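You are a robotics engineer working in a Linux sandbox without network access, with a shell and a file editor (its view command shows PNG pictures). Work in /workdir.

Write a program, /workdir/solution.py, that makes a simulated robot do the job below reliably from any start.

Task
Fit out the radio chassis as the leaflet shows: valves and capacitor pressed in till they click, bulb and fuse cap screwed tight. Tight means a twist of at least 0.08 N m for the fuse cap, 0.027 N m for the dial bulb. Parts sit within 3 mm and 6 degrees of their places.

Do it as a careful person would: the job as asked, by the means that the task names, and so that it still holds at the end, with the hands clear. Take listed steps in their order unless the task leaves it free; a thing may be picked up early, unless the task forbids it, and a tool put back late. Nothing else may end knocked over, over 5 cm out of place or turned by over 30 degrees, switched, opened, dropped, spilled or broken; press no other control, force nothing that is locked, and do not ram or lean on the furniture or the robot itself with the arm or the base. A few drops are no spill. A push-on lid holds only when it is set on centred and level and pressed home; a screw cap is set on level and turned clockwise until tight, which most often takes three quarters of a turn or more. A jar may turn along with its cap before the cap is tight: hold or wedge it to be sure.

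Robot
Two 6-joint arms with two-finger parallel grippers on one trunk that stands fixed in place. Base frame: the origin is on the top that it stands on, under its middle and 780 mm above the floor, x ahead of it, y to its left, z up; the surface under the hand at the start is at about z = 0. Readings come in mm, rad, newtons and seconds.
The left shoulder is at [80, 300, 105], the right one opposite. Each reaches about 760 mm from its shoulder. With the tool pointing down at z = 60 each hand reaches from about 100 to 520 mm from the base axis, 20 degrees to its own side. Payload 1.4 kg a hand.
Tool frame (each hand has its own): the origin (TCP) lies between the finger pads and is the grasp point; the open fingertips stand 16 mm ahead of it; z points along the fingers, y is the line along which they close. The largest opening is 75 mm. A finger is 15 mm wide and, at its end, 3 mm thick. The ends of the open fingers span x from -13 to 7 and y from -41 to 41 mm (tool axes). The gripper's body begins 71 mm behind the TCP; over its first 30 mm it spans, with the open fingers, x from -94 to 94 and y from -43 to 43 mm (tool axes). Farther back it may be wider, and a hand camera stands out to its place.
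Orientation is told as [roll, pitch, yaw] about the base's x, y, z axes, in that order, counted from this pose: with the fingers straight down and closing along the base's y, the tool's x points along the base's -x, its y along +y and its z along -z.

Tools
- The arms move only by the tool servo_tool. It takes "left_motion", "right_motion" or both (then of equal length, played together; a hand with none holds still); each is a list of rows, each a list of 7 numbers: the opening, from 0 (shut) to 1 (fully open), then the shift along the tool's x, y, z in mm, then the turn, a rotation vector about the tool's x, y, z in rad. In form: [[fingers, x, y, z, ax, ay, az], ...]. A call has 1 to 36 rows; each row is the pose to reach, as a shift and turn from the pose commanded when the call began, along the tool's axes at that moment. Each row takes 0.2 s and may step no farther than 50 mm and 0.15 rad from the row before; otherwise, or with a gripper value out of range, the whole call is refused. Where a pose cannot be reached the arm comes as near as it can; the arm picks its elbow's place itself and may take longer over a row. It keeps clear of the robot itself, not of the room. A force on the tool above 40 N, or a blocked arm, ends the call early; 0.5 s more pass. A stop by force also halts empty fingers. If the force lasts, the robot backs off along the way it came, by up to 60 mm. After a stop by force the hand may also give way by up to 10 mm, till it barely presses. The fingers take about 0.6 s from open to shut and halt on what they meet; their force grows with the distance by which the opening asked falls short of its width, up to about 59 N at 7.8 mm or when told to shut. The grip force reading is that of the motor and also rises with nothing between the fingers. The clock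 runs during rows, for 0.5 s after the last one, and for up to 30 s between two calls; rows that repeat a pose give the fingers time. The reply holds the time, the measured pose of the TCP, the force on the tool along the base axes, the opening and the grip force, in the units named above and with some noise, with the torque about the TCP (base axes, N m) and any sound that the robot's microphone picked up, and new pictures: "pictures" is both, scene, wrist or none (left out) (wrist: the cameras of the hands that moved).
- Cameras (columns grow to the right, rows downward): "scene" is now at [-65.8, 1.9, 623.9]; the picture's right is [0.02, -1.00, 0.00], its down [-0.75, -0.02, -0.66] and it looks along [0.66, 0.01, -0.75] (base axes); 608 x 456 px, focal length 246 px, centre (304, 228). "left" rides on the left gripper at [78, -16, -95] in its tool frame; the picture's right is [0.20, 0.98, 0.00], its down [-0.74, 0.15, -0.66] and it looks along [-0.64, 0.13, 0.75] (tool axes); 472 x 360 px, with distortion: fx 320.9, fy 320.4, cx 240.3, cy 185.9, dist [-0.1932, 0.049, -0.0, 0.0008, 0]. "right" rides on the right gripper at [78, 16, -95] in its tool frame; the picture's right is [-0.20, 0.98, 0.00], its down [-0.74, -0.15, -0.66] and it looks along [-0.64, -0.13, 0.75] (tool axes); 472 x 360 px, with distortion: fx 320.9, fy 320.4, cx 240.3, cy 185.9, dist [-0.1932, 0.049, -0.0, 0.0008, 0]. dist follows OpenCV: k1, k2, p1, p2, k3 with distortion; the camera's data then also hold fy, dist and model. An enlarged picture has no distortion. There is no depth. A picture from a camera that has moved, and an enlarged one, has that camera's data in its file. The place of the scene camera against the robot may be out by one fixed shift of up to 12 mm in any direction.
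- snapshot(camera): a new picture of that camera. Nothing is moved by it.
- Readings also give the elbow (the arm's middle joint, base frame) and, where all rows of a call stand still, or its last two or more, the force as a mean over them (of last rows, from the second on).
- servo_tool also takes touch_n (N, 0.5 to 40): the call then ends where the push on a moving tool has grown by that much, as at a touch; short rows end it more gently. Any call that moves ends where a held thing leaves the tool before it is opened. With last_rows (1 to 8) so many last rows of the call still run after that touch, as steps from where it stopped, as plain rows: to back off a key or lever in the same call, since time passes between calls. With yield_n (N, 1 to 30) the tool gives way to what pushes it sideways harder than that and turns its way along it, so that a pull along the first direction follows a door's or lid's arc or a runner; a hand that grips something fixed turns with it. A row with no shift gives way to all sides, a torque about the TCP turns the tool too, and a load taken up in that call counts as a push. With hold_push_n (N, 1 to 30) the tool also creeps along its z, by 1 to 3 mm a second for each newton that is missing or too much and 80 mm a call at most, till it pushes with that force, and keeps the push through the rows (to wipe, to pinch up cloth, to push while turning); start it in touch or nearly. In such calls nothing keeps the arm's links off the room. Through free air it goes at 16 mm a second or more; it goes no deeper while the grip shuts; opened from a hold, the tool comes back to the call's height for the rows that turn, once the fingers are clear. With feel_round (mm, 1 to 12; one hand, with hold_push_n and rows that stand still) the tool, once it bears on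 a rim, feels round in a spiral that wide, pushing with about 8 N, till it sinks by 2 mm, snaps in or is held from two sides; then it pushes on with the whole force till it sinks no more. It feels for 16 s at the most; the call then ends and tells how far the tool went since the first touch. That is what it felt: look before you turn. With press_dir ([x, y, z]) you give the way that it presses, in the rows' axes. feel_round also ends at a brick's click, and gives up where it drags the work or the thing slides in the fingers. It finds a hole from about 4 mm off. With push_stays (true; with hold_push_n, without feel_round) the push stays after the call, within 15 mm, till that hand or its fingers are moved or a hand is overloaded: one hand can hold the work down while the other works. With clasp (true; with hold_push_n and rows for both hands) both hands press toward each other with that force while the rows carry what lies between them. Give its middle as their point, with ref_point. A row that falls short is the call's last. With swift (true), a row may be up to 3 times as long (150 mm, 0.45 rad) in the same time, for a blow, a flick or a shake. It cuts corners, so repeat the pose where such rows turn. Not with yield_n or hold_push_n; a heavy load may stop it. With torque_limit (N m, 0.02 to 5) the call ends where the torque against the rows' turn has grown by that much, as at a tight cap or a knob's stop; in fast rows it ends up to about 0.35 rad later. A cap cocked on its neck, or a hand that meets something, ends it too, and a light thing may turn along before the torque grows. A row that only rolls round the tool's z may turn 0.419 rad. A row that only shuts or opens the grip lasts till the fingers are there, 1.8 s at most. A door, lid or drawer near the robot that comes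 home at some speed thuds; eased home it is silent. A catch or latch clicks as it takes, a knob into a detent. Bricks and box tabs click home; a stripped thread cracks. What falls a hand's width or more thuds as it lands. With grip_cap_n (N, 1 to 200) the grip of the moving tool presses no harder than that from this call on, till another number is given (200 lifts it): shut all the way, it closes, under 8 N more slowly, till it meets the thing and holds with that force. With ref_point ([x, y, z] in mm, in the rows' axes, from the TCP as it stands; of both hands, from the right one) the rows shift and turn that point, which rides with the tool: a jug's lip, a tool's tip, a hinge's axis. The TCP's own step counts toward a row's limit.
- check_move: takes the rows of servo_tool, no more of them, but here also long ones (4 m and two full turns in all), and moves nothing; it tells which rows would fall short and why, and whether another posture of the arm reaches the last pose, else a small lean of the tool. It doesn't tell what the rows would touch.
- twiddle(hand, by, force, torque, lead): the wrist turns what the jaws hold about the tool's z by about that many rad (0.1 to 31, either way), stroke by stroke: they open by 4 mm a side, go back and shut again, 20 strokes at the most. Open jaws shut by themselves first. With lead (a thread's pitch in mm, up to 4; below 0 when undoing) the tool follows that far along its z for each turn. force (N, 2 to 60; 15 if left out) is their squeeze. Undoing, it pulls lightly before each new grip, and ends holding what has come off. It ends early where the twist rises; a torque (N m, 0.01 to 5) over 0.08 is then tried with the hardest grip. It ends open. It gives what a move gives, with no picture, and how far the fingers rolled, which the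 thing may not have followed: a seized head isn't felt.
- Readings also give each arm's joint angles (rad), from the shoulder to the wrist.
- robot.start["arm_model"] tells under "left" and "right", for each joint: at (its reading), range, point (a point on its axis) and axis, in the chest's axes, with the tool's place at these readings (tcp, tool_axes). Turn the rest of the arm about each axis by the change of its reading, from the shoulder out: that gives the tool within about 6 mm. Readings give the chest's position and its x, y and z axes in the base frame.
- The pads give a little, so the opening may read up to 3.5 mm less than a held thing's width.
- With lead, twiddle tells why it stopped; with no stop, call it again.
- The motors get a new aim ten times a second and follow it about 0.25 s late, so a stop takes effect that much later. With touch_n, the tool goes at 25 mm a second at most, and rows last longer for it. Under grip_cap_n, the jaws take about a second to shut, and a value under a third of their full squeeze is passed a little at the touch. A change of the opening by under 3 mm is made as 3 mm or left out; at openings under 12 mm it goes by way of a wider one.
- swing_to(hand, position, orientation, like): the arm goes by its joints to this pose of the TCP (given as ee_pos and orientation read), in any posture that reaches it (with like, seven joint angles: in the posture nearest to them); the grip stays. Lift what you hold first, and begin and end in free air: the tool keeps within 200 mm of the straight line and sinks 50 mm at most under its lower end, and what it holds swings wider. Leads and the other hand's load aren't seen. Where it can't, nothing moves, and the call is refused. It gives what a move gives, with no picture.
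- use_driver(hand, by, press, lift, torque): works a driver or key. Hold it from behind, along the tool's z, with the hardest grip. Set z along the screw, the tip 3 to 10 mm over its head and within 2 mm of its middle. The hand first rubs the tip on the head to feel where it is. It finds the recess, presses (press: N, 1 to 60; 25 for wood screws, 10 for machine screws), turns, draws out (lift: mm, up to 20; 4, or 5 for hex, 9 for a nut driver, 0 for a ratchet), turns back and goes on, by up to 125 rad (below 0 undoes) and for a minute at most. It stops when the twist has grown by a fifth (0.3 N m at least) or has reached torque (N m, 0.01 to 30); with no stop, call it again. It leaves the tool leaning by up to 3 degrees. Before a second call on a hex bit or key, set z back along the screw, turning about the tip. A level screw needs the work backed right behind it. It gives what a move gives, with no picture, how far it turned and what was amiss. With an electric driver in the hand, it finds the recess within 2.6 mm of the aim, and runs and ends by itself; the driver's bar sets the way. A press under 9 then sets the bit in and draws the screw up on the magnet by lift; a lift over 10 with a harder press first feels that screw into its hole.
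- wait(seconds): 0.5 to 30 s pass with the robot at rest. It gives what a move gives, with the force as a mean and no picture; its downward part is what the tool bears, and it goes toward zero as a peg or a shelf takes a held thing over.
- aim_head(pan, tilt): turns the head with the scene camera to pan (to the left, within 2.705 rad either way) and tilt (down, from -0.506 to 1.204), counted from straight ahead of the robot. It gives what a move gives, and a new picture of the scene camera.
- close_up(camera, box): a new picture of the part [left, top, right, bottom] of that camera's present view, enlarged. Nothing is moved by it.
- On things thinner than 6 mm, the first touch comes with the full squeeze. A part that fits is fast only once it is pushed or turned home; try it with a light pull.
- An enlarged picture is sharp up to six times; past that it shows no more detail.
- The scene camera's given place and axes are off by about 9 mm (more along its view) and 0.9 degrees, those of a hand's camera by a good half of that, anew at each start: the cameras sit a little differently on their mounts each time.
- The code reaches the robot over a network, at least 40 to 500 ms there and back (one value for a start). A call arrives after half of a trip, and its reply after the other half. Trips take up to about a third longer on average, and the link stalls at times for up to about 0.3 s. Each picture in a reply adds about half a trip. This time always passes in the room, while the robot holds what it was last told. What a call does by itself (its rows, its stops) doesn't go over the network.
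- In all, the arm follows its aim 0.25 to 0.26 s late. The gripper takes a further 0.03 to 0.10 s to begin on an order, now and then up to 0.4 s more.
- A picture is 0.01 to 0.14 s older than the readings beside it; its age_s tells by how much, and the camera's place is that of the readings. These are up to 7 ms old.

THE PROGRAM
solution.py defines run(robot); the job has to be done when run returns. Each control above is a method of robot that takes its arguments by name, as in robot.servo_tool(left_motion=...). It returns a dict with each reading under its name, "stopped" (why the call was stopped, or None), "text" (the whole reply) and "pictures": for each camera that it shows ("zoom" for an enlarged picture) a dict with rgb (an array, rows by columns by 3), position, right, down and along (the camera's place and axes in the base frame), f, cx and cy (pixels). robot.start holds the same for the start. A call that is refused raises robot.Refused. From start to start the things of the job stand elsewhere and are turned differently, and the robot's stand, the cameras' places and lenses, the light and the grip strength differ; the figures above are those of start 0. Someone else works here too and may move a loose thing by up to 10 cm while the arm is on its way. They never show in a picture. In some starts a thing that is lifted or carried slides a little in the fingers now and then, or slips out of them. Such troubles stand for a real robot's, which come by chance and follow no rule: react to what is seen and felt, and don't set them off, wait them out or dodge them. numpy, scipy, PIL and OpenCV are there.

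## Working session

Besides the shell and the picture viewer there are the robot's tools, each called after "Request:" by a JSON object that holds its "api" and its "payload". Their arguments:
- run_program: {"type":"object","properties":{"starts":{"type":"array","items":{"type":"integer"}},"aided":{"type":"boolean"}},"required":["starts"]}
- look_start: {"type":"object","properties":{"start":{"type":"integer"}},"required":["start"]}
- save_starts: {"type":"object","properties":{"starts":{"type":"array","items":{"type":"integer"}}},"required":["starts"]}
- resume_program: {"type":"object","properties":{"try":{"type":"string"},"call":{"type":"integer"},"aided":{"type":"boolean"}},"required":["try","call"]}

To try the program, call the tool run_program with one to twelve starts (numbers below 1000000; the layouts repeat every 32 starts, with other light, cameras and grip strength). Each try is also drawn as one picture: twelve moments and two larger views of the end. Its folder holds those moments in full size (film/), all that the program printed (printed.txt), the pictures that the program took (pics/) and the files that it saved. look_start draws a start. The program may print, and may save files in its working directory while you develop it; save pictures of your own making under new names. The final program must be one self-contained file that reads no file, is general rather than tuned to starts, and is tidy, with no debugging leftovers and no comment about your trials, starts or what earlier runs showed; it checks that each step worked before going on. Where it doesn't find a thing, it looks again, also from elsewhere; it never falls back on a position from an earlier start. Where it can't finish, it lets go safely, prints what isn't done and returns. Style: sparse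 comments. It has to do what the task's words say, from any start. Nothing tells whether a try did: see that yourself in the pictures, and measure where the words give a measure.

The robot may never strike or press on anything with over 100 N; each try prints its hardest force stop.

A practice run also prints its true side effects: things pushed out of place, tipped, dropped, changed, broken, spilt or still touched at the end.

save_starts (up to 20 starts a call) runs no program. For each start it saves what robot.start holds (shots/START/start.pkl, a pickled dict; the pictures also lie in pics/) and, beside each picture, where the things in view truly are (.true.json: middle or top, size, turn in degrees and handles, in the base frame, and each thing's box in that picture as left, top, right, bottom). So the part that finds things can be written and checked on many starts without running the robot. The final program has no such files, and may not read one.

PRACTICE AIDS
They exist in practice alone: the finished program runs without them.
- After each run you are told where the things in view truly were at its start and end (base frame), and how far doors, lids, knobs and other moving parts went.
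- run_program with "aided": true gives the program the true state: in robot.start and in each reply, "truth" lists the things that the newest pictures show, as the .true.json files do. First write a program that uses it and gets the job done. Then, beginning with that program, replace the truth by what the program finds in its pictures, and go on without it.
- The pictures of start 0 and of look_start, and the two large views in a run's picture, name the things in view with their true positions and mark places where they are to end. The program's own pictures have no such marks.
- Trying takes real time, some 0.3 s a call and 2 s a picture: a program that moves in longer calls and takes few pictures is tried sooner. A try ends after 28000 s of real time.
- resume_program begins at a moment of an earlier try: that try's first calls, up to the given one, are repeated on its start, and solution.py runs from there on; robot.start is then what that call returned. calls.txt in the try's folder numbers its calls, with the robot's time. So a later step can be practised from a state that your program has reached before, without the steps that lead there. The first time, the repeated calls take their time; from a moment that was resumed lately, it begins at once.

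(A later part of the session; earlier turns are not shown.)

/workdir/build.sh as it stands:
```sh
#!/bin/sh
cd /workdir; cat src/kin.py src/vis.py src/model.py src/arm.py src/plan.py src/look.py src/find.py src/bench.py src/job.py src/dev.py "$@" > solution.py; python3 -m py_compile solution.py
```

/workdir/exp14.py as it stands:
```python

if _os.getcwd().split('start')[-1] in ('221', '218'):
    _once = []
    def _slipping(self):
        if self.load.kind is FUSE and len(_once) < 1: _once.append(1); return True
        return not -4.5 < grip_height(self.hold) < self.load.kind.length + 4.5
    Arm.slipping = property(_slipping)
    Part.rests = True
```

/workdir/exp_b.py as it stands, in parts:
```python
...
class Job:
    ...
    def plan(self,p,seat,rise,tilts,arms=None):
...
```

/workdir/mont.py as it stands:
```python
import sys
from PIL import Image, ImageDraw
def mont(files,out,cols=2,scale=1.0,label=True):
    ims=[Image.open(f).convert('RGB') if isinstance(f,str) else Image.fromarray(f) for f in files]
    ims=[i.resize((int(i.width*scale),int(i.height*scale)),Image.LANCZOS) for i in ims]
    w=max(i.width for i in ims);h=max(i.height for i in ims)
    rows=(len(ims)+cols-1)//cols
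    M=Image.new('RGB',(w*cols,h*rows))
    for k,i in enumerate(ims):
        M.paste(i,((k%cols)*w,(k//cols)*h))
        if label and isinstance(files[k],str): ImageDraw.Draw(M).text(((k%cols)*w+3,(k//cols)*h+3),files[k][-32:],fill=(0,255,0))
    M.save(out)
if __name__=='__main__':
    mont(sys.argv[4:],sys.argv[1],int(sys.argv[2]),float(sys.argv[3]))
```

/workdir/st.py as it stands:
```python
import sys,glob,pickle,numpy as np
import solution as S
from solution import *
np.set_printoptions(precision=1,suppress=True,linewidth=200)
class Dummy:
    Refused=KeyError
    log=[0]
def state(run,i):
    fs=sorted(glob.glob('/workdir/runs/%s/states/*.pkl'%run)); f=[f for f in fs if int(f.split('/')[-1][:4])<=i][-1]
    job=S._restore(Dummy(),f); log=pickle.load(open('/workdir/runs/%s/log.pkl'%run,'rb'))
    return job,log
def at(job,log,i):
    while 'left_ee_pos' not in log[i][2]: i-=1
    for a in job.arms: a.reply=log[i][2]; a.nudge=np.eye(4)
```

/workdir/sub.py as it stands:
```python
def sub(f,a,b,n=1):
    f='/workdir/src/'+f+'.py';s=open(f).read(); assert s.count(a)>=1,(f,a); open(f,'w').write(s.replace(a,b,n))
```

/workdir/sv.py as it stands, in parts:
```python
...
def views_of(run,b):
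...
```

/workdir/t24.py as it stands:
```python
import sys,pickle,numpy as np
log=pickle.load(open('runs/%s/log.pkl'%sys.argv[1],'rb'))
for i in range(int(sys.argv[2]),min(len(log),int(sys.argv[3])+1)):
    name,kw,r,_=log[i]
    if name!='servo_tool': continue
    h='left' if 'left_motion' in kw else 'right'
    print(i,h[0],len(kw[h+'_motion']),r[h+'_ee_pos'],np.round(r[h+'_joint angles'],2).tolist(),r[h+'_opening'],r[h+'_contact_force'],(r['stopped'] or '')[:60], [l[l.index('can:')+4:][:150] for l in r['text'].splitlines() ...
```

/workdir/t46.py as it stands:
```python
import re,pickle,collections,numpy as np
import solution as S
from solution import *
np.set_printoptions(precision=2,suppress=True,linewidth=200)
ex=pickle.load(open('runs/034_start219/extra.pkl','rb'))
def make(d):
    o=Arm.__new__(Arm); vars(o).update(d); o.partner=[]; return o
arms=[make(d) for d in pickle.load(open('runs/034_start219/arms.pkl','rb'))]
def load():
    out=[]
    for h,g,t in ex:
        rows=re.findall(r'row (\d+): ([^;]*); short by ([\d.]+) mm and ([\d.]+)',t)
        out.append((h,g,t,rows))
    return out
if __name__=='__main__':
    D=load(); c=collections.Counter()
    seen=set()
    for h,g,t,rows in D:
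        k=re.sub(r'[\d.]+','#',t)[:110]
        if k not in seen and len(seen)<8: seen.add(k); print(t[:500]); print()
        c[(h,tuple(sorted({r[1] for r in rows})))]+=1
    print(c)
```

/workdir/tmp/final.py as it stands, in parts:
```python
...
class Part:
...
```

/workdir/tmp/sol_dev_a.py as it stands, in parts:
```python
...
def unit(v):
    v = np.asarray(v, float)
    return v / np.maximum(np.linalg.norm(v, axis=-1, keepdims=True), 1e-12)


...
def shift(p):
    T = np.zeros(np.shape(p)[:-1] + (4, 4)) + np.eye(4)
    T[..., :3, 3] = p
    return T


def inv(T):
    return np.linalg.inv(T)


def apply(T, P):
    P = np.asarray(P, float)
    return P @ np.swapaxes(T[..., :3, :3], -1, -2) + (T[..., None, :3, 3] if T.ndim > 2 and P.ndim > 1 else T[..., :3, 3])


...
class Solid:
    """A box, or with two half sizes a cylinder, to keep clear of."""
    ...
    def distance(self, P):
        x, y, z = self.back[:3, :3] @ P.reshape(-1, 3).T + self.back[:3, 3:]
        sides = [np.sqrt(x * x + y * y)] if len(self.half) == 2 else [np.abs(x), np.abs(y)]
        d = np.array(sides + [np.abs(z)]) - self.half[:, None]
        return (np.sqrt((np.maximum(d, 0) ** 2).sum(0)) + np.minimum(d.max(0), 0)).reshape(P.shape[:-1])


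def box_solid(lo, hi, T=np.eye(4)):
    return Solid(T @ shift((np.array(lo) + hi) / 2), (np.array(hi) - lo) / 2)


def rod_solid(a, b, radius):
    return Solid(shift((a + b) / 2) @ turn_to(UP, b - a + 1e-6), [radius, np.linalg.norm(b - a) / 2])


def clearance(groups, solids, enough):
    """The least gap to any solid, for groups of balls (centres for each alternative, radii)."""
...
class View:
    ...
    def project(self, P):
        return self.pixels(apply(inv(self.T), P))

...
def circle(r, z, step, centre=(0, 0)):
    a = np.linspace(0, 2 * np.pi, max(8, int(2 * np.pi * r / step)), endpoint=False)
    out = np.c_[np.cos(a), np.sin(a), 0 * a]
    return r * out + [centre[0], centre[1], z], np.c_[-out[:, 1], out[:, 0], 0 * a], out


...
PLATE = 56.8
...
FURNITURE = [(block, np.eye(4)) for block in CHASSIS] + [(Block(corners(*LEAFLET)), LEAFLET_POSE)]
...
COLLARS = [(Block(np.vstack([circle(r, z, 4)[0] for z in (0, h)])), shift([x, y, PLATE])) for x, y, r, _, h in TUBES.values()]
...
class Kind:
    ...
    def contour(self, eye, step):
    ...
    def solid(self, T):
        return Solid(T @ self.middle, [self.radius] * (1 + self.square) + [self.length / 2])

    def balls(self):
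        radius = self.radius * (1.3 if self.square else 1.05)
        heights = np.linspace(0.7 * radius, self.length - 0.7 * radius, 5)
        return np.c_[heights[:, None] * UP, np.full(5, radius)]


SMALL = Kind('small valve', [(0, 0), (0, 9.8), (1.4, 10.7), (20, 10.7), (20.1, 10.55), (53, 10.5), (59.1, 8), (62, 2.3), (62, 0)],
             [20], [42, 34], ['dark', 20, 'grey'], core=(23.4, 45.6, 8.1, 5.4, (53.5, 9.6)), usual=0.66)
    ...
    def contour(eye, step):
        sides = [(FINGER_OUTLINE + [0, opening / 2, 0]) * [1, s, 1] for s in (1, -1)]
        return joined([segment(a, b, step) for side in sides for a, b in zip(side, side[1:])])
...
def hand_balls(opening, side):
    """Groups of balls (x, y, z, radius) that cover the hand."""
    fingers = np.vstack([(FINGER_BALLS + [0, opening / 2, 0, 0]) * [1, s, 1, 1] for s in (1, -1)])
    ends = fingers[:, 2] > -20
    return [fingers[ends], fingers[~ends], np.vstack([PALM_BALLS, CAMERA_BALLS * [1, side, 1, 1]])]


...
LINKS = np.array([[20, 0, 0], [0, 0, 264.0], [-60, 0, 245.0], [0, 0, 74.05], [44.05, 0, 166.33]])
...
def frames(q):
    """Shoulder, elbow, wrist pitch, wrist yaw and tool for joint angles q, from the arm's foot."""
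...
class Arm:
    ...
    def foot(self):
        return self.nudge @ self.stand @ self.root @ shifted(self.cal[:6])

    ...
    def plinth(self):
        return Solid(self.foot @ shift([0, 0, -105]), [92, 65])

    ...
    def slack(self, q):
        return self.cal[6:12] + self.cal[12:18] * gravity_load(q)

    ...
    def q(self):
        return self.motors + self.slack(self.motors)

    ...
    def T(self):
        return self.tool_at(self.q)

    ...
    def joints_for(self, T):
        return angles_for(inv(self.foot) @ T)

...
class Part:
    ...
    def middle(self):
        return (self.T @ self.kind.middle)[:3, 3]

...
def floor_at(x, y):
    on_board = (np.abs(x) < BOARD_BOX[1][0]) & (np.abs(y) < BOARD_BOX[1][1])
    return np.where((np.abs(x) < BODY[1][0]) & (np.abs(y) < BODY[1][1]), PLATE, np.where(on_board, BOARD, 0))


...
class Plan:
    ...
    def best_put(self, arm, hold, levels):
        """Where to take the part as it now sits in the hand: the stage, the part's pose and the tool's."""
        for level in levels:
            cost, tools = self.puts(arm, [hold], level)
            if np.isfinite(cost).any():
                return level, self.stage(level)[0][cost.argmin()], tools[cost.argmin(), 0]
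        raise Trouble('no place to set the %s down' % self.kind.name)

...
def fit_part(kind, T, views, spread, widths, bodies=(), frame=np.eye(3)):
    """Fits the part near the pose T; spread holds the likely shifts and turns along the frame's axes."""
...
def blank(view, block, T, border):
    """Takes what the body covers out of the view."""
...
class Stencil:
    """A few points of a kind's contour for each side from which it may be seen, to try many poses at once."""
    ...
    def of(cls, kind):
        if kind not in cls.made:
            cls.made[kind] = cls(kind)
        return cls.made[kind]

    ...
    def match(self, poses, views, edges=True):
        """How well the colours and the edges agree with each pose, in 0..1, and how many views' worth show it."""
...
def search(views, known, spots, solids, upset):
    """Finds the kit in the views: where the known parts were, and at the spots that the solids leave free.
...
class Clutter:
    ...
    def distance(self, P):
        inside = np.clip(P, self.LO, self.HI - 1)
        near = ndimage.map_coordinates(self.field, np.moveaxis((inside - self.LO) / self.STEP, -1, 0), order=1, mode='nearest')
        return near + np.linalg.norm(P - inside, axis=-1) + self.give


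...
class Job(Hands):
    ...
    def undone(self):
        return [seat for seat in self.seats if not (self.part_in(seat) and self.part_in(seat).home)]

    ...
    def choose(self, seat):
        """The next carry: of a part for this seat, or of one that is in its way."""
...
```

```bash
cd /workdir
cat tmp/o1.txt; echo; awk '$1>=195' runs/035_start221/notes.txt | cut -c1-210 | head -30; echo; awk '$1>=185' runs/035_start218/notes.txt | cut -c1-260 | head -70
```

```text
031_start94 83 ['capacitor', 'silver coil'] 2 of 2 91s []
031_start202 83 ['capacitor', 'silver coil'] 2 of 2 95s []
031_start204 82 ['large valve', 'fuse cap'] 2 of 2 72s []
029_start52 82 ['red valve', 'copper coil'] 2 of 2 56s []
031_start200 82 ['small valve', 'fuse'] 4 of 4 90s [('small valve', 1, [-133.0, 98.0, 15.0], np.float64(-0.26), np.float64(0.06))]
031_start201 85 ['small valve', 'fuse'] 4 of 4 94s []
031_start203 81 ['red valve', 'copper coil'] 2 of 2 73s []
031_start205 83 ['red valve', 'copper coil'] 2 of 2 152s []

197 stroke 7.16 dz -0.38  | F [3.4, 1.0, 2.9] M [0.0, 0.07, -0.03] o 14.8 g 19 stopped in row 3 (right hand): the torque grew by the amount asked 
202 stroke 3.83 dz -0.24  | F [3.3, 1.3, 2.4] M [0.01, 0.0, -0.03] o 14.8 g 19 stopped in row 3 (right hand): the torque grew by the amount asked 
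208 sight 0.8 801 [ 0.21  0.5  -0.18] tries 1
208 EXAMINE 0.82 57 [-0.08 -0.42 -0.31] [0.   0.01] true [-0.8  1.  -0.5] 112.0 0
208 DONE bulb bulb
212 move fuse right level 0 cost 2.5 tilt 10 for fuse
214 confirm fuse 0.83 71 moved [-0.4  -0.55  0.11] 0.14
216 at [ 0.46 -1.29 -1.05] | F [-3.5, 1.0, -1.3] M [0.0, 0.01, -0.03] o 24.6 g 0  
219 hold 0.79 71 slid [-1.74  0.28  0.04] 1.32 | F [-0.4, 0.1, -1.9] M [0.0, -0.01, 0.01] o 11.7 g 60  
219 SLIPPING
222 down [ 0.61 -0.37  1.41] [-0.  0.  1.] | F [-0.4, -0.1, 1.6] M [0.0, 0.04, 0.01] o 11.7 g 60  
224 move fuse right level 0 cost 2.5 tilt 10 for fuse
226 confirm fuse 0.85 73 moved [-1.05 -0.02  0.17] 0.14
228 at [ 0.56 -0.51 -0.24] | F [-0.2, -0.1, 2.4] M [-0.01, 0.01, -0.04] o 23.8 g 0  
231 hold 0.82 72 slid [-1.39  0.13  0.14] 1.28 | F [-0.7, 0.0, -3.1] M [0.01, -0.08, -0.04] o 11.7 g 60  
233 hold 0.77 71 slid [-0.14 -0.08  0.11] 0.3 | F [-6.2, -1.3, -2.7] M [-0.05, -0.03, 0.06] o 11.7 g 60  
235 sight 0.92 404 [ 1.11 -0.61  0.53] tries 1
235 hold 0.74 71 slid [-0.08  0.06  0.03] 0.18 | F [-6.2, -1.3, -2.7] M [-0.05, -0.03, 0.06] o 11.7 g 60  
235 FOOT [ 1.96  0.92 34.93] [-0.01  0.  ] true [ 0.   1.9 35.5] -70.0 1
238 sight 0.91 380 [-0.23  0.97 -0.88] tries 1
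238 hold 0.78 71 slid [ 0.12  0.02 -0.16] 0.1 | F [6.0, 1.7, 2.1] M [-0.04, 0.03, -0.02] o 11.7 g 61  
238 FOOT [-2.42  0.84 26.3 ] [0.01 0.  ] true [-4.   1.9 27.5] -70.0 2
244 sight 0.92 339 [ 0.49 -0.02  0.81] tries 1
244 hold 0.8 53 slid [ 0.03 -0.01  0.01] 0.1 | F [-2.2, 0.2, 2.7] M [-0.02, 0.01, -0.01] o 11.7 g 61  
244 FOOT [ 0.54  0.22 14.14] [-0.01 -0.01] true [-1.   0.9 15.5] -70.0 1
245 sink 7 [0.85 1.28 3.69] | F [2.8, 0.1, 11.5] M [-0.06, 0.1, -0.1] o 11.7 g 60  
246 sink 11 [ 0.32  0.77 -2.76] | F [1.7, 0.4, 15.8] M [-0.2, 0.09, -0.22] o 11.7 g 59  
251 sight 0.92 393 [-0.24 -0.8  -0.87] tries 1
251 EXAMINE 0.86 59 [ 0.05 -0.17 -1.33] [-0.01 -0.01] true [-1.   0.9 -0.5] -71.0 0
251 DONE fuse fuse

189 stroke 2.92 dz 0.04  | F [3.5, 1.4, 2.7] M [0.0, 0.07, -0.06] o 14.7 g 19 stopped in row 3 (right hand): the torque grew by the amount asked 
195 sight 0.78 828 [0.24 0.11 0.57] tries 1
195 EXAMINE 0.82 58 [-0.14 -0.3  -0.42] [0.   0.01] true [-0.8  1.  -0.5] -138.0 0
195 DONE bulb bulb
199 move fuse right level 0 cost 2.7 tilt 10 for fuse
201 confirm fuse 0.82 71 moved [-0.22 -0.28  0.3 ] 0.13
203 at [ 0.41 -0.82 -0.36] | F [1.2, -0.5, 0.9] M [0.01, 0.05, -0.01] o 24.9 g 0  
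206 hold 0.81 70 slid [-1.64 -0.39 -0.26] 1.23 | F [0.0, -0.7, -3.4] M [0.02, -0.03, -0.03] o 11.7 g 50  
206 SLIPPING
209 down [-0.72 -0.49  8.93] [0.01 0.01 1.  ] | F [-4.5, -0.5, 6.1] M [-0.01, -0.07, 0.02] o 11.7 g 50  
211 move fuse right level 0 cost 2.6 tilt 10 for fuse
213 confirm fuse 0.57 71 moved [ 1.32 -0.26  0.3 ] 0.2
215 at [ 0.37 -0.51 -0.21] | F [-0.2, 0.7, 1.3] M [-0.01, 0.04, 0.0] o 23.7 g 0  
218 far 0.54 53 0.75 51 [-8.49 -0.25 25.05]
218 hold 0.75 51 slid [  1.55   0.29 -10.27] 24.22 | F [-1.5, -0.9, -2.8] M [0.04, -0.08, -0.01] o 9.9 g 50  
220 hold 0.72 50 slid [ 0.32  0.05 -0.27] 0.34 | F [-5.9, -1.7, -2.4] M [-0.04, 0.06, 0.05] o 9.9 g 50  
222 sight 0.87 327 [ 0.05 -1.32  0.07] tries 1
222 hold 0.7 50 slid [-0.02 -0.01 -0.  ] 0.11 | F [-5.9, -1.7, -2.4] M [-0.04, 0.06, 0.05] o 9.9 g 50  
222 FOOT [-2.13 -0.5  36.17] [0.01 0.  ] true [ 2.  -0.1 33.5] -82.0 9
225 sight 0.86 319 [ 0.22  1.24 -0.01] tries 1
225 hold 0.76 50 slid [-0.01  0.06  0.19] 0.32 | F [0.2, -0.4, 2.3] M [0.01, 0.03, -0.04] o 9.9 g 50  
225 FOOT [-0.06  0.11 28.15] [ 0. -0.] true [ 3.   0.9 26.5] -82.0 8
231 sight 0.85 270 [ 0.22 -0.49  0.5 ] tries 1
231 far 0.65 42 0.75 42 [-18.63   0.55  51.41]
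231 hold 0.65 42 slid [ 0.32 -0.67  1.49] 11.63 | F [-0.9, -0.3, 2.6] M [0.03, -0.12, 0.03] o 9.0 g 50  
231 FOOT [12.58  0.06 19.5 ] [ 0.14 -0.01] true [14.   0.9 18.5] -82.0 18
232 TROUBLE the right arm was stopped: stopped in row 5 (right hand): the held thing left the tool; the commanded pose is now the measured one
274 survey 14 fuse 0.00 [  52. -139.   94.] [0.2 0.  1. ]; capacitor 0.15 [  97. -348.   24.] [ 0.9 -0.4 -0. ]; copper coil 0.06 [  62. -277.   37.] [-0.  0.  1.]; red valve 0.06 [  76. -215.   49.] [-0. -0.  1.]; screening can 0.02 [ 28. 437.  18.] [ 0. -1. -
276 move fuse right level 0 cost 3.7 tilt 30 for fuse
278 confirm fuse 0.34 104 moved [10.03 -0.18 -0.78] 20.71
278 TROUBLE the fuse is not where it was
319 survey 14 capacitor 0.15 [  97. -348.   23.] [ 0.9 -0.4 -0. ]; red valve 0.06 [  76. -216.   48.] [-0. -0.  1.]; screening can 0.03 [  -0. -216.   44.] [0. 0. 1.]; copper coil 0.06 [  62. -277.   36.] [ 0. -0.  1.]; small valve 0.04 [-165.  435.   12.] [ 0
321 move fuse right level 1 cost 13.9 tilt 48 for fuse
323 confirm fuse 0.81 74 moved [-1.54  0.15  0.29] 5.25
325 at [-1.28 -0.78 -1.32] | F [-6.6, -1.6, 1.5] M [0.0, -0.31, 0.0] o 24.3 g 0  
326 missed 12.9 | F [1.0, 1.2, 0.6] M [-0.06, 0.0, -0.03] o 0.0 g 35  
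328 TROUBLE the fingers missed the fuse
370 INCOMPLETE 13 [array([ 122.81, -147.19,   24.94])]
413 INCOMPLETE 13 [array([ 122.81, -147.19,   24.94])]
457 INCOMPLETE 13 [array([ 122.81, -147.19,   24.94])]
457 survey 13 capacitor 0.15 [  97. -348.   24.] [ 0.9 -0.4 -0. ]; red valve 0.07 [  75. -216.   49.] [-0.  0.  1.]; screening can 0.03 [  -0. -216.   44.] [0. 0. 1.]; copper coil 0.05 [  61. -278.   37.] [-0. -0.  1.]; small valve 0.04 [-164.  435.   12.] [ 0
459 FAILED calls
459 END t 978 real 2244 cpu 1139 MB 406
```

```bash
cd /workdir; awk '$1>=560' runs/035_start219/notes.txt | grep -v "sight\|inspect\|flip" | cut -c1-330; grep -n "does not get" runs/035_start219/notes.txt | while read l; do n=$(echo $l | cut -d: -f2 | cut -d' ' -f1); ./py t24.py 035_start219 $n $n | cut -c1-260; done; ls runs/035_start219/states | tail -12
```

```text
562 move small valve left level 1 cost 9.6 tilt 55 for middle
564 confirm small valve 0.72 261 moved [-4.4  -2.6   6.54] 2.57
564 move small valve right level 2 cost 12.3 tilt -70 for middle
568 confirm small valve 0.75 264 moved [ 0.51 -1.52 -0.03] 0.97
570 at [ 0.89 -1.42 -0.62] | F [-1.0, -0.9, 2.1] M [-0.02, 0.02, -0.04] o 32.0 g 0  
573 hold 0.65 200 slid [ 0.43 -0.3  -0.55] 0.18 | F [-1.1, -1.8, -1.9] M [0.06, -0.03, -0.02] o 20.0 g 58  
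575 far 0.64 198 0.65 211 [-5.04 -1.11 35.46]
575 hold 0.64 198 slid [ 0.01  0.04 -0.03] 0.11 | F [1.2, 4.9, 0.3] M [-0.01, -0.06, 0.0] o 20.0 g 58  
578 down [-0.48  0.72  1.74] [ 0.71 -0.71 -0.  ] | F [1.4, 1.8, 4.8] M [0.02, 0.03, -0.01] o 20.0 g 58  
580 move small valve right level 1 cost 4.7 tilt -48 for middle
582 confirm small valve 0.81 223 moved [1.22 1.71 1.89] 1.47
584 at [-0.2  -0.49 -0.25] | F [1.0, 0.2, 2.3] M [-0.01, 0.06, 0.02] o 32.0 g 0  
587 hold 0.67 90 slid [ 0.51 -0.    0.5 ] 0.3 | F [0.5, -1.0, -2.7] M [0.04, -0.01, 0.05] o 20.0 g 58  
590 hold 0.7 87 slid [-0.04 -0.26 -0.12] 0.32 | F [2.0, 0.2, -0.4] M [-0.02, -0.03, 0.0] o 19.8 g 58  
593 down [-1.99  1.65  4.42] [ 0.01 -0.01  1.  ] | F [0.1, -1.5, 2.9] M [-0.02, -0.01, 0.03] o 20.0 g 58  
595 move small valve left level 0 cost 0.2 tilt 20 for middle
599 confirm small valve 0.67 264 moved [-0.29  0.6   1.97] 0.28
600 TROUBLE the left arm does not get there
642 survey 14 copper coil 0.10 [  30. -298.   37.] [-0.  0.  1.]; screening can 0.03 [-205.   -0.   36.] [0. 0. 1.]; small valve 0.05 [-271.  -98.   33.] [0. 0. 1.]; screening can 0.02 [-196.  394.   36.] [ 0. -0.  1.]; screening can 0.01 [ -0. 215.  45.] [ 0. -0.  1.]; small valve 0.00 [-169.  372.   11.] [ 0.8  0.5 -0.1]; silv
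644 move small valve left level 0 cost 0.3 tilt 20 for middle
647 confirm small valve 0.71 260 moved [-0.58  1.94  0.46] 0.18
648 TROUBLE the left arm does not get there
689 survey 14 copper coil 0.10 [  30. -299.   36.] [ 0. -0.  1.]; screening can 0.06 [-196.  393.   36.] [ 0. -0.  1.]; screening can 0.04 [-205.   -0.   35.] [0. 0. 1.]; small valve 0.06 [-271.  -97.   34.] [0. 0. 1.]; small valve 0.05 [ 84. -93.  69.] [ 0.9  0.1 -0.4]; screening can 0.02 [  0. 216.  45.] [ 0. -0.  1.]; silver 
691 move small valve left level 0 cost 0.3 tilt 20 for middle
694 confirm small valve 0.71 264 moved [-0.05  0.52 -0.3 ] 0.5
695 TROUBLE the left arm does not get there
738 survey 14 small valve 0.05 [ 84. -93.  69.] [ 0.9  0.1 -0.4]; copper coil 0.10 [  30. -299.   37.] [-0. -0.  1.]; screening can 0.03 [-205.    0.   36.] [0. 0. 1.]; screening can 0.02 [  0. 216.  45.] [ 0. -0.  1.]; screening can 0.01 [-196.  393.   36.] [ 0. -0.  1.]; small valve -0.01 [-271.  -98.   34.] [ 0. -0.  1.]; sil
740 move small valve left level 0 cost 0.4 tilt 20 for middle
743 confirm small valve 0.76 261 moved [-0.25  1.84  0.2 ] 0.36
745 TROUBLE the left arm does not get there
787 survey 14 small valve 0.05 [ 84. -93.  69.] [ 0.9  0.1 -0.4]; copper coil 0.10 [  30. -298.   37.] [-0. -0.  1.]; screening can 0.04 [-205.   -0.   36.] [0. 0. 1.]; screening can 0.03 [-196.  394.   35.] [ 0. -0.  1.]; small valve 0.05 [-271.  -98.   33.] [ 0. -0.  1.]; screening can 0.01 [ -1. 215.  45.] [ 0. -0.  1.]; silv
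789 FAILED calls
789 END t 1683 real 2492 cpu 442 MB 339
600 l 5 [107.6, -189.2, 74.1] [1.47, 0.64, 0.0, 1.19, 0.88, 1.52, -0.14] 32.0 [-0.3, 0.9, 3.1]  [" row 4 (row 4: the arm would meet the robot's body; short by 4.0 mm and 0.0 rad)"]
648 l 6 [111.3, -188.0, 70.7] [1.45, 0.65, 0.0, 1.18, 0.9, 1.42, -0.41] 32.2 [-0.8, 1.3, 1.3]  [" row 6 (row 6: the arm would meet the robot's body; short by 5.0 mm and 0.0 rad)"]
695 l 5 [107.0, -188.0, 74.7] [1.48, 0.63, 0.0, 1.2, 0.87, 1.61, 0.13] 32.2 [0.1, 1.1, 1.9]  [" row 5 (row 5: the arm would meet the robot's body; short by 7.0 mm and 0.0 rad)"]
745 l 5 [109.1, -191.2, 67.2] [1.45, 0.69, 0.0, 1.14, 0.95, 1.34, -0.66] 32.5 [-1.0, 2.8, 0.6]  [" row 3 (row 3: the arm would meet the robot's body; short by 7.0 mm and 0.0 rad)"]
0477_advance.pkl
0497_insert.pkl
0511_advance.pkl
0526_advance.pkl
0548_insert.pkl
0562_advance.pkl
0564_advance.pkl
0580_advance.pkl
0595_advance.pkl
0644_advance.pkl
0691_advance.pkl
0740_advance.pkl
```

```bash
cd /workdir; grep -E "^[0-9]+ (survey|INCOMPLETE|changed|TROUBLE|DONE|move)" runs/035_start219/notes.txt | cut -c1-700 | sed 's/; /\n      /g' | grep -v "can \|coil" | head -90
```

```text
      capacitor 0.10 [ 104. -342.   23.] [-1.  0.  0.]
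      red valve 0.04 [  50. -221.   23.] [-0.2  1.   0.1]
      bulb 0.09 [-153. -357.    9.] [-0.8 -0.6 -0. ]
      large valve 0.01 [ 75. 216.  56.] [0. 0. 1.]
      small valve 0.01 [-69. 204.  20.] [-0.7 -0.7 -0. ]
      fuse cap 0.01 [ -89. -411.   14.] [0. 0. 1.]
      fuse 0.01 [ -75. -216.   26.] [-0.  0.  1.]
      small valve -0.02 [ 46. 402.  10.] [-1.  -0.1 -0.1]
      small valve -0.06 [-167.  374.    9.] 
85 move bulb right level 1 cost 4.7 tilt 62 for bulb
101 move bulb right level 0 cost 0.3 tilt 20 for bulb
198 DONE bulb bulb
202 move fuse right level 0 cost 2.6 tilt 10 for fuse
229 DONE fuse fuse
233 move fuse cap right level 0 cost 0.6 tilt 20 for fuse
338 DONE fuse cap fuse
342 move large valve left level 0 cost 0.6 tilt 30 for large valve
372 DONE large valve large valve
376 move capacitor right level 1 cost 7.4 tilt -48 for capacitor
391 move capacitor right level 0 cost 1.0 tilt 30 for capacitor
427 DONE capacitor capacitor
445 move red valve right level 2 cost 8.6 tilt -80 for red valve
461 move red valve right level 1 cost 3.8 tilt 55 for red valve
477 move red valve right level 0 cost 0.1 tilt 20 for red valve
507 DONE red valve red valve
511 move small valve left level 1 cost 6.6 tilt -55 for left
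526 move small valve right level 0 cost 0.2 tilt 20 for left
558 DONE small valve left
562 move small valve left level 1 cost 9.6 tilt 55 for middle
564 move small valve right level 2 cost 12.3 tilt -70 for middle
580 move small valve right level 1 cost 4.7 tilt -48 for middle
595 move small valve left level 0 cost 0.2 tilt 20 for middle
600 TROUBLE the left arm does not get there
      small valve 0.05 [-271.  -98.   33.] [0. 0. 1.]
      small valve 0.00 [-169.  372.   11.] [ 0.8  0.5 -0.1]
644 move small valve left level 0 cost 0.3 tilt 20 for middle
648 TROUBLE the left arm does not get there
      small valve 0.06 [-271.  -97.   34.] [0. 0. 1.]
      small valve 0.05 [ 84. -93.  69.] [ 0.9  0.1 -0.4]
691 move small valve left level 0 cost 0.3 tilt 20 for middle
695 TROUBLE the left arm does not get there
738 survey 14 small valve 0.05 [ 84. -93.  69.] [ 0.9  0.1 -0.4]
      small valve -0.01 [-271.  -98.   34.] [ 0. -0.  1.]
740 move small valve left level 0 cost 0.4 tilt 20 for middle
745 TROUBLE the left arm does not get there
787 survey 14 small valve 0.05 [ 84. -93.  69.] [ 0.9  0.1 -0.4]
      small valve 0.05 [-271.  -98.   33.] [ 0. -0.  1.]
```

```bash
cd /workdir; ./build.sh; cat > t53.py <<'E'
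from sv import *
job,log,views=views_of('035_start219',689)
j2,_=state('035_start219',691)
fp=[p for p in j2.parts if p.kind is SMALL and p.middle[0]>60][0]
print([(p.kind.name,p.socket,p.middle) for p in job.parts if p.kind is SMALL], fp.T[:3,3], len(job.lost))
bodies=FURNITURE+COLLARS[-2:]
for p in job.parts:
    if floor_at(*p.T[:2,3])==PLATE:
        bodies.append((p.kind.block,p.T))
        for v in views: blank(v,*bodies[-1],1)
st=Stencil.of(SMALL); ims=[]
for v in views:
    c,e,w=st.match(fp.T[None],[v])
    if w[0]>0.1:
        f=fit_part(SMALL,fp.T,[v],np.r_[1,1,0.5,[0.01]*3],[1,0.6],bodies)
        print(v.call,'colour %.2f edge %.2f w %.2f fine %.2f n %d'%(c[0],e[0],w[0],f.score,f.count))
        im=np.clip(v.rgb,0,255).astype(np.uint8).copy(); P,_=SMALL.contour(apply(inv(fp.T),v.T[:3,3]),2); uv=v.project(apply(fp.T,P))
        im=cv2.resize(im,None,fx=2,fy=2)
        for u in uv: cv2.circle(im,tuple(np.round(2*u).astype(int).tolist()),0,(0,255,0),-1)
        m=np.clip((2*uv.mean(0)).astype(int)-150,0,np.array(im.shape[1::-1])-300); ims.append(im[m[1]:m[1]+300,m[0]:m[0]+300].copy())
from mont import mont
mont(ims,'tmp/fp.png',4)
E
./py t53.py
```

```text
[('small valve', 'left', array([-40.3, 125.5,  88.4])), ('small valve', None, array([-270.9,  -98. ,   33.2])), ('small valve', None, array([-169.1,  371.8,   10.7]))] [ 56.2 -96.8  82.7] 0
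652 colour 0.20 edge 0.28 w 0.14 fine 0.15 n 32
672 colour 0.67 edge 0.70 w 0.82 fine 0.83 n 61
```

View /workdir/tmp/fp.png

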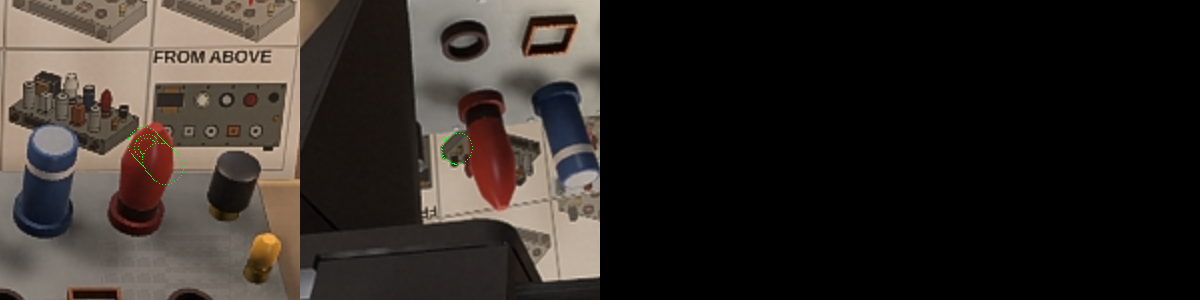

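```bash
cd /workdir; ls runs/035_start219/film; ./py -c "
from PIL import Image
import glob
f=sorted(glob.glob('runs/035_start219/film/*.png'))
print([(x.split('/')[-1],Image.open(x).size) for x in f])"
```

```text
00_0s.png
01_51s.png
02_89s.png
03_146s.png
04_266s.png
05_413s.png
06_572s.png
07_784s.png
08_972s.png
09_1206s.png
10_1410s.png
11_1714s.png
[('00_0s.png', (640, 400)), ('01_51s.png', (640, 400)), ('02_89s.png', (640, 400)), ('03_146s.png', (640, 400)), ('04_266s.png', (640, 400)), ('05_413s.png', (640, 400)), ('06_572s.png', (640, 400)), ('07_784s.png', (640, 400)), ('08_972s.png', (640, 400)), ('09_1206s.png', (640, 400)), ('10_1410s.png', (640, 400)), ('11_1714s.png', (640, 400))]
```

```bash
cd /workdir; F=runs/035_start219/film; ./py mont.py tmp/f.png 2 1.4 $F/00_0s.png $F/10_1410s.png
```

```text
(no output)
```

View /workdir/tmp/f.png

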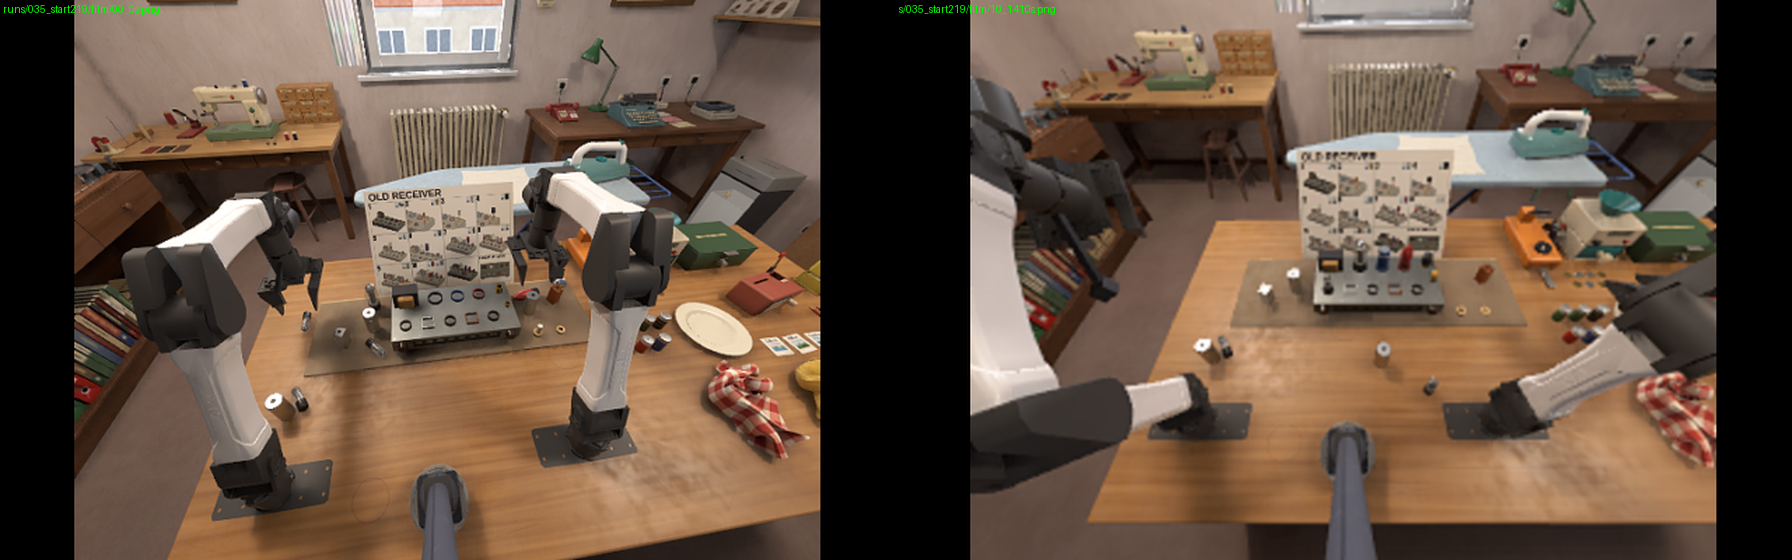

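```bash
cd /workdir; cat > t54.py <<'E'
from st import *
import t46
job,log=state('035_start219',595)
L,R=job.arms
def groups_of(a,q,op):
    F=[a.foot@f for f in frames(q[None])]
    return [(apply(F[4],b[:,:3]),b[:,3]) for b in hand_balls(op,a.side)]
def shapes(a):
    B=a.foot@shift([0,0,-105])
    return [Solid(B,[92,65]),Solid(B,[60,110,65]),rod_solid(apply(B,[0,-60,30]),apply(B,[0,60,30]),60),Solid(B,[112,85])]
for i in (600,648,695,745):
    L.reply=log[i][2]; L.nudge=np.eye(4)
    print(i,[round(float(clearance(groups_of(L,L.q,32),[s],200)[0])) for s in shapes(R)],(L.T[:3,3]-(job.stand@L.read)[:3,3]),R.foot[:3,3]-(job.stand@R.root)[:3,3])
import re
D=t46.load(); A=t46.arms; res=[]
for a in A: a.nudge=np.eye(4)
for h,g,t,rows in D:
    a=A[h=='right']; G=groups_of(a,g,40)
    if rows and not ('body' in t and re.search(r' 22 \(',t)): continue
    res.append([bool(rows)]+[clearance(G,[s],200)[0] for s in shapes(A[h=='left'])]+[clearance(G,[s],200)[0] for s in shapes(a)])
res=np.array(res)
for k in range(1,9):
    print(k,'bad',np.sort(res[res[:,0]>0,k]).round()[:12],'good',np.sort(res[res[:,0]==0,k]).round()[[0,1,2,5,10,20,40]])
E
./py t54.py
```

```text
600 [20, 0, 32, -4] [16.99 15.47 -7.53] [ 1.23 -3.31  4.55]
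648 [25, 3, 37, -2] [16.79 16.03 -7.33] [ 1.23 -3.31  4.55]
695 [20, -4, 32, -4] [17.14 14.93 -7.47] [ 1.23 -3.31  4.55]
745 [22, 6, 34, -2] [17.01 16.58 -7.2 ] [ 1.23 -3.31  4.55]
1 bad [  5.   5. 200. 200. 200. 200. 200. 200. 200. 200. 200. 200.] good [ 2.  2.  4.  5.  6. 14. 20.]
2 bad [-13. -11. 200. 200. 200. 200. 200. 200. 200. 200. 200. 200.] good [-27. -12. -11.  -9.  -4.  -0.  10.]
3 bad [ 17.  18. 200. 200. 200. 200. 200. 200. 200. 200. 200. 200.] good [11. 13. 14. 18. 23. 29. 35.]
4 bad [-16. -15. 200. 200. 200. 200. 200. 200. 200. 200. 200. 200.] good [-18. -18. -17. -15. -14.  -8.  -3.]
5 bad [  1.   3.   4.   8.  10.  13.  14.  15.  16.  34.  42. 200.] good [ 1.  1.  2.  3.  5. 10. 18.]
6 bad [-11. -10.  -6.  -2.   4.  12.  14.  31.  35.  37.  51. 200.] good [-12.  -8.  -7.  -3.  -2.   5.  14.]
7 bad [  9.  12.  16.  20.  27.  28.  35.  37.  43.  44.  52. 200.] good [14. 14. 15. 22. 26. 32. 37.]
8 bad [-19. -18. -16. -12. -10.  -9.  -9.  -8.  -5.  14.  18. 200.] good [-22. -20. -20. -18. -15. -11.  -6.]
```

```bash
cd /workdir; cat > ed5.py <<'E'
from sub import sub
sub('arm', """        motors = q - self.slack(np.array([0, 0.5, 1.3, 1.0, 0, 0]))
        room =""", """        motors = q - self.slack(USUAL_POSTURE)
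        room =""")
sub('arm', """CAL_USUAL = np.r_[np.zeros(12), 0, 0.0005, 0.0015, 0.003, 0.003, 0, np.zeros(6)]
""", """CAL_USUAL = np.r_[np.zeros(12), 0, 0.0005, 0.0015, 0.003, 0.003, 0, np.zeros(6)]
USUAL_POSTURE = np.array([0, 0.5, 1.3, 1.0, 0, 0])
""")
sub('arm', """        F = [self.foot @ f for f in frames(q)]
        groups = [(apply(F[4], balls[:, :3]), balls[:, 3]) for balls in hand_balls(opening, self.side)]
        shoulder, elbow, pitch = (f[:, None, :3, 3] for f in F[:3])
        palm, upper = groups[2][0] - shoulder, unit(elbow - shoulder)
        along = np.clip((palm * upper).sum(-1, keepdims=True), -100, LINKS[1, 2])
        own = (np.linalg.norm(palm - along * upper, axis=-1) - groups[2][1]).min(1) - 55
        own = np.minimum(own, clearance(groups, [self.plinth] + self.partner, enough))
""", """        F, hand = [self.foot @ f for f in frames(q)], hand_balls(opening, self.side)
        groups = [(apply(F[4], balls[:, :3]), balls[:, 3]) for balls in hand]
        shoulder, elbow, pitch = (f[:, None, :3, 3] for f in F[:3])
        palm, upper = groups[2][0] - shoulder, unit(elbow - shoulder)
        along = np.clip((palm * upper).sum(-1, keepdims=True), -100, LINKS[1, 2])
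        own = (np.linalg.norm(palm - along * upper, axis=-1) - groups[2][1]).min(1) - 55
        # the robot keeps clear of itself by its readings
        read = self.stand @ self.root @ frames(q - self.slack(USUAL_POSTURE))[4]
        guarded = groups + [(apply(read, balls[:, :3]), balls[:, 3] + 8) for balls in hand]
        own = np.minimum(own, clearance(guarded, [self.plinth] + self.partner, enough))
""")
sub('plan', """        gap = np.min([solid.distance(P) for solid in self.solids], 0)
""", """        gap = np.min([solid.distance(P) for solid in self.solids] + [arm.plinth.distance(P) - 25 for arm in self.arms], 0)
""")
E
cp -r src src_v14a; ./py ed5.py; ./build.sh; cat > t55.py <<'E'
from st import *
import time
def prep(run,i):
    job,log=state(run,i); at(job,log,i)
    for a in job.arms: a.barred=[]
    for a in job.arms:
        r=a.reply; q=a.joints_for(a.rest); F=[a.foot@f for f in frames(q)]; pts=[f[:3,3] for f in F[:4]]
        job.arms[a.side>0].partner=[rod_solid(x-30*unit(y-x),y+30*unit(y-x),55) for x,y in zip(pts,pts[1:])]+[box_solid([-100,-70,-200],[110,70,25],F[4]),box_solid([-100,-40,-50],[0,40,40],F[3]),a.plinth]
    return job
def show(job):
    seat=job.undone()[0]; t=time.process_time()
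    try: plan,m=job.choose(seat)
    except Trouble as e: return 'TROUBLE %s'%e
    lv,goal,put=plan.best_put(m.arm,m.hold,range(m.level,4))
    return '%s at %s for %s: %s level %d cost %.1f play %d give %d -> %s (%.0fs)'%(plan.part.kind.name,plan.part.middle.round(),seat.name,m.arm.hand,m.level,m.cost,m.play,job.clutter[0].give,(job.stand[:3,3]*-1+(goal@plan.kind.middle)[:3,3]).round(),time.process_time()-t)
if __name__=='__main__':
    for i in sys.argv[2:]: print(i,show(prep(sys.argv[1],int(i))),flush=True)
E
./py t55.py 035_start219 445 461 511 562 564 580 595 644
```

```text
445 red valve at [  50. -221.   23.] for red valve: right level 2 cost 8.3 play 10 give 0 -> [159.  82.  16.] (1s)
461 red valve at [-238. -100.   16.] for red valve: right level 1 cost 3.6 play 10 give 0 -> [159.  82.  40.] (1s)
511 small valve at [ 46. 402.  10.] for left: left level 1 cost 6.6 play 10 give 0 -> [127. 115.  31.] (4s)
562 small valve at [-167.  374.    9.] for middle: left level 1 cost 9.6 play 10 give 0 -> [255. -50.  31.] (3s)
564 small valve at [-69. 204.  20.] for middle: right level 2 cost 12.3 play 10 give 0 -> [159.  82.  11.] (3s)
580 small valve at [-238.  166.   11.] for middle: right level 1 cost 4.7 play 10 give 0 -> [ 127. -116.   31.] (1s)
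595 small valve at [-272.  -98.   31.] for middle: right level 0 cost 0.9 play 10 give 0 -> [357. -70.  88.] (0s)
644 small valve at [-271.  -98.   33.] for middle: right level 0 cost 0.9 play 10 give 0 -> [357. -70.  88.] (1s)
```

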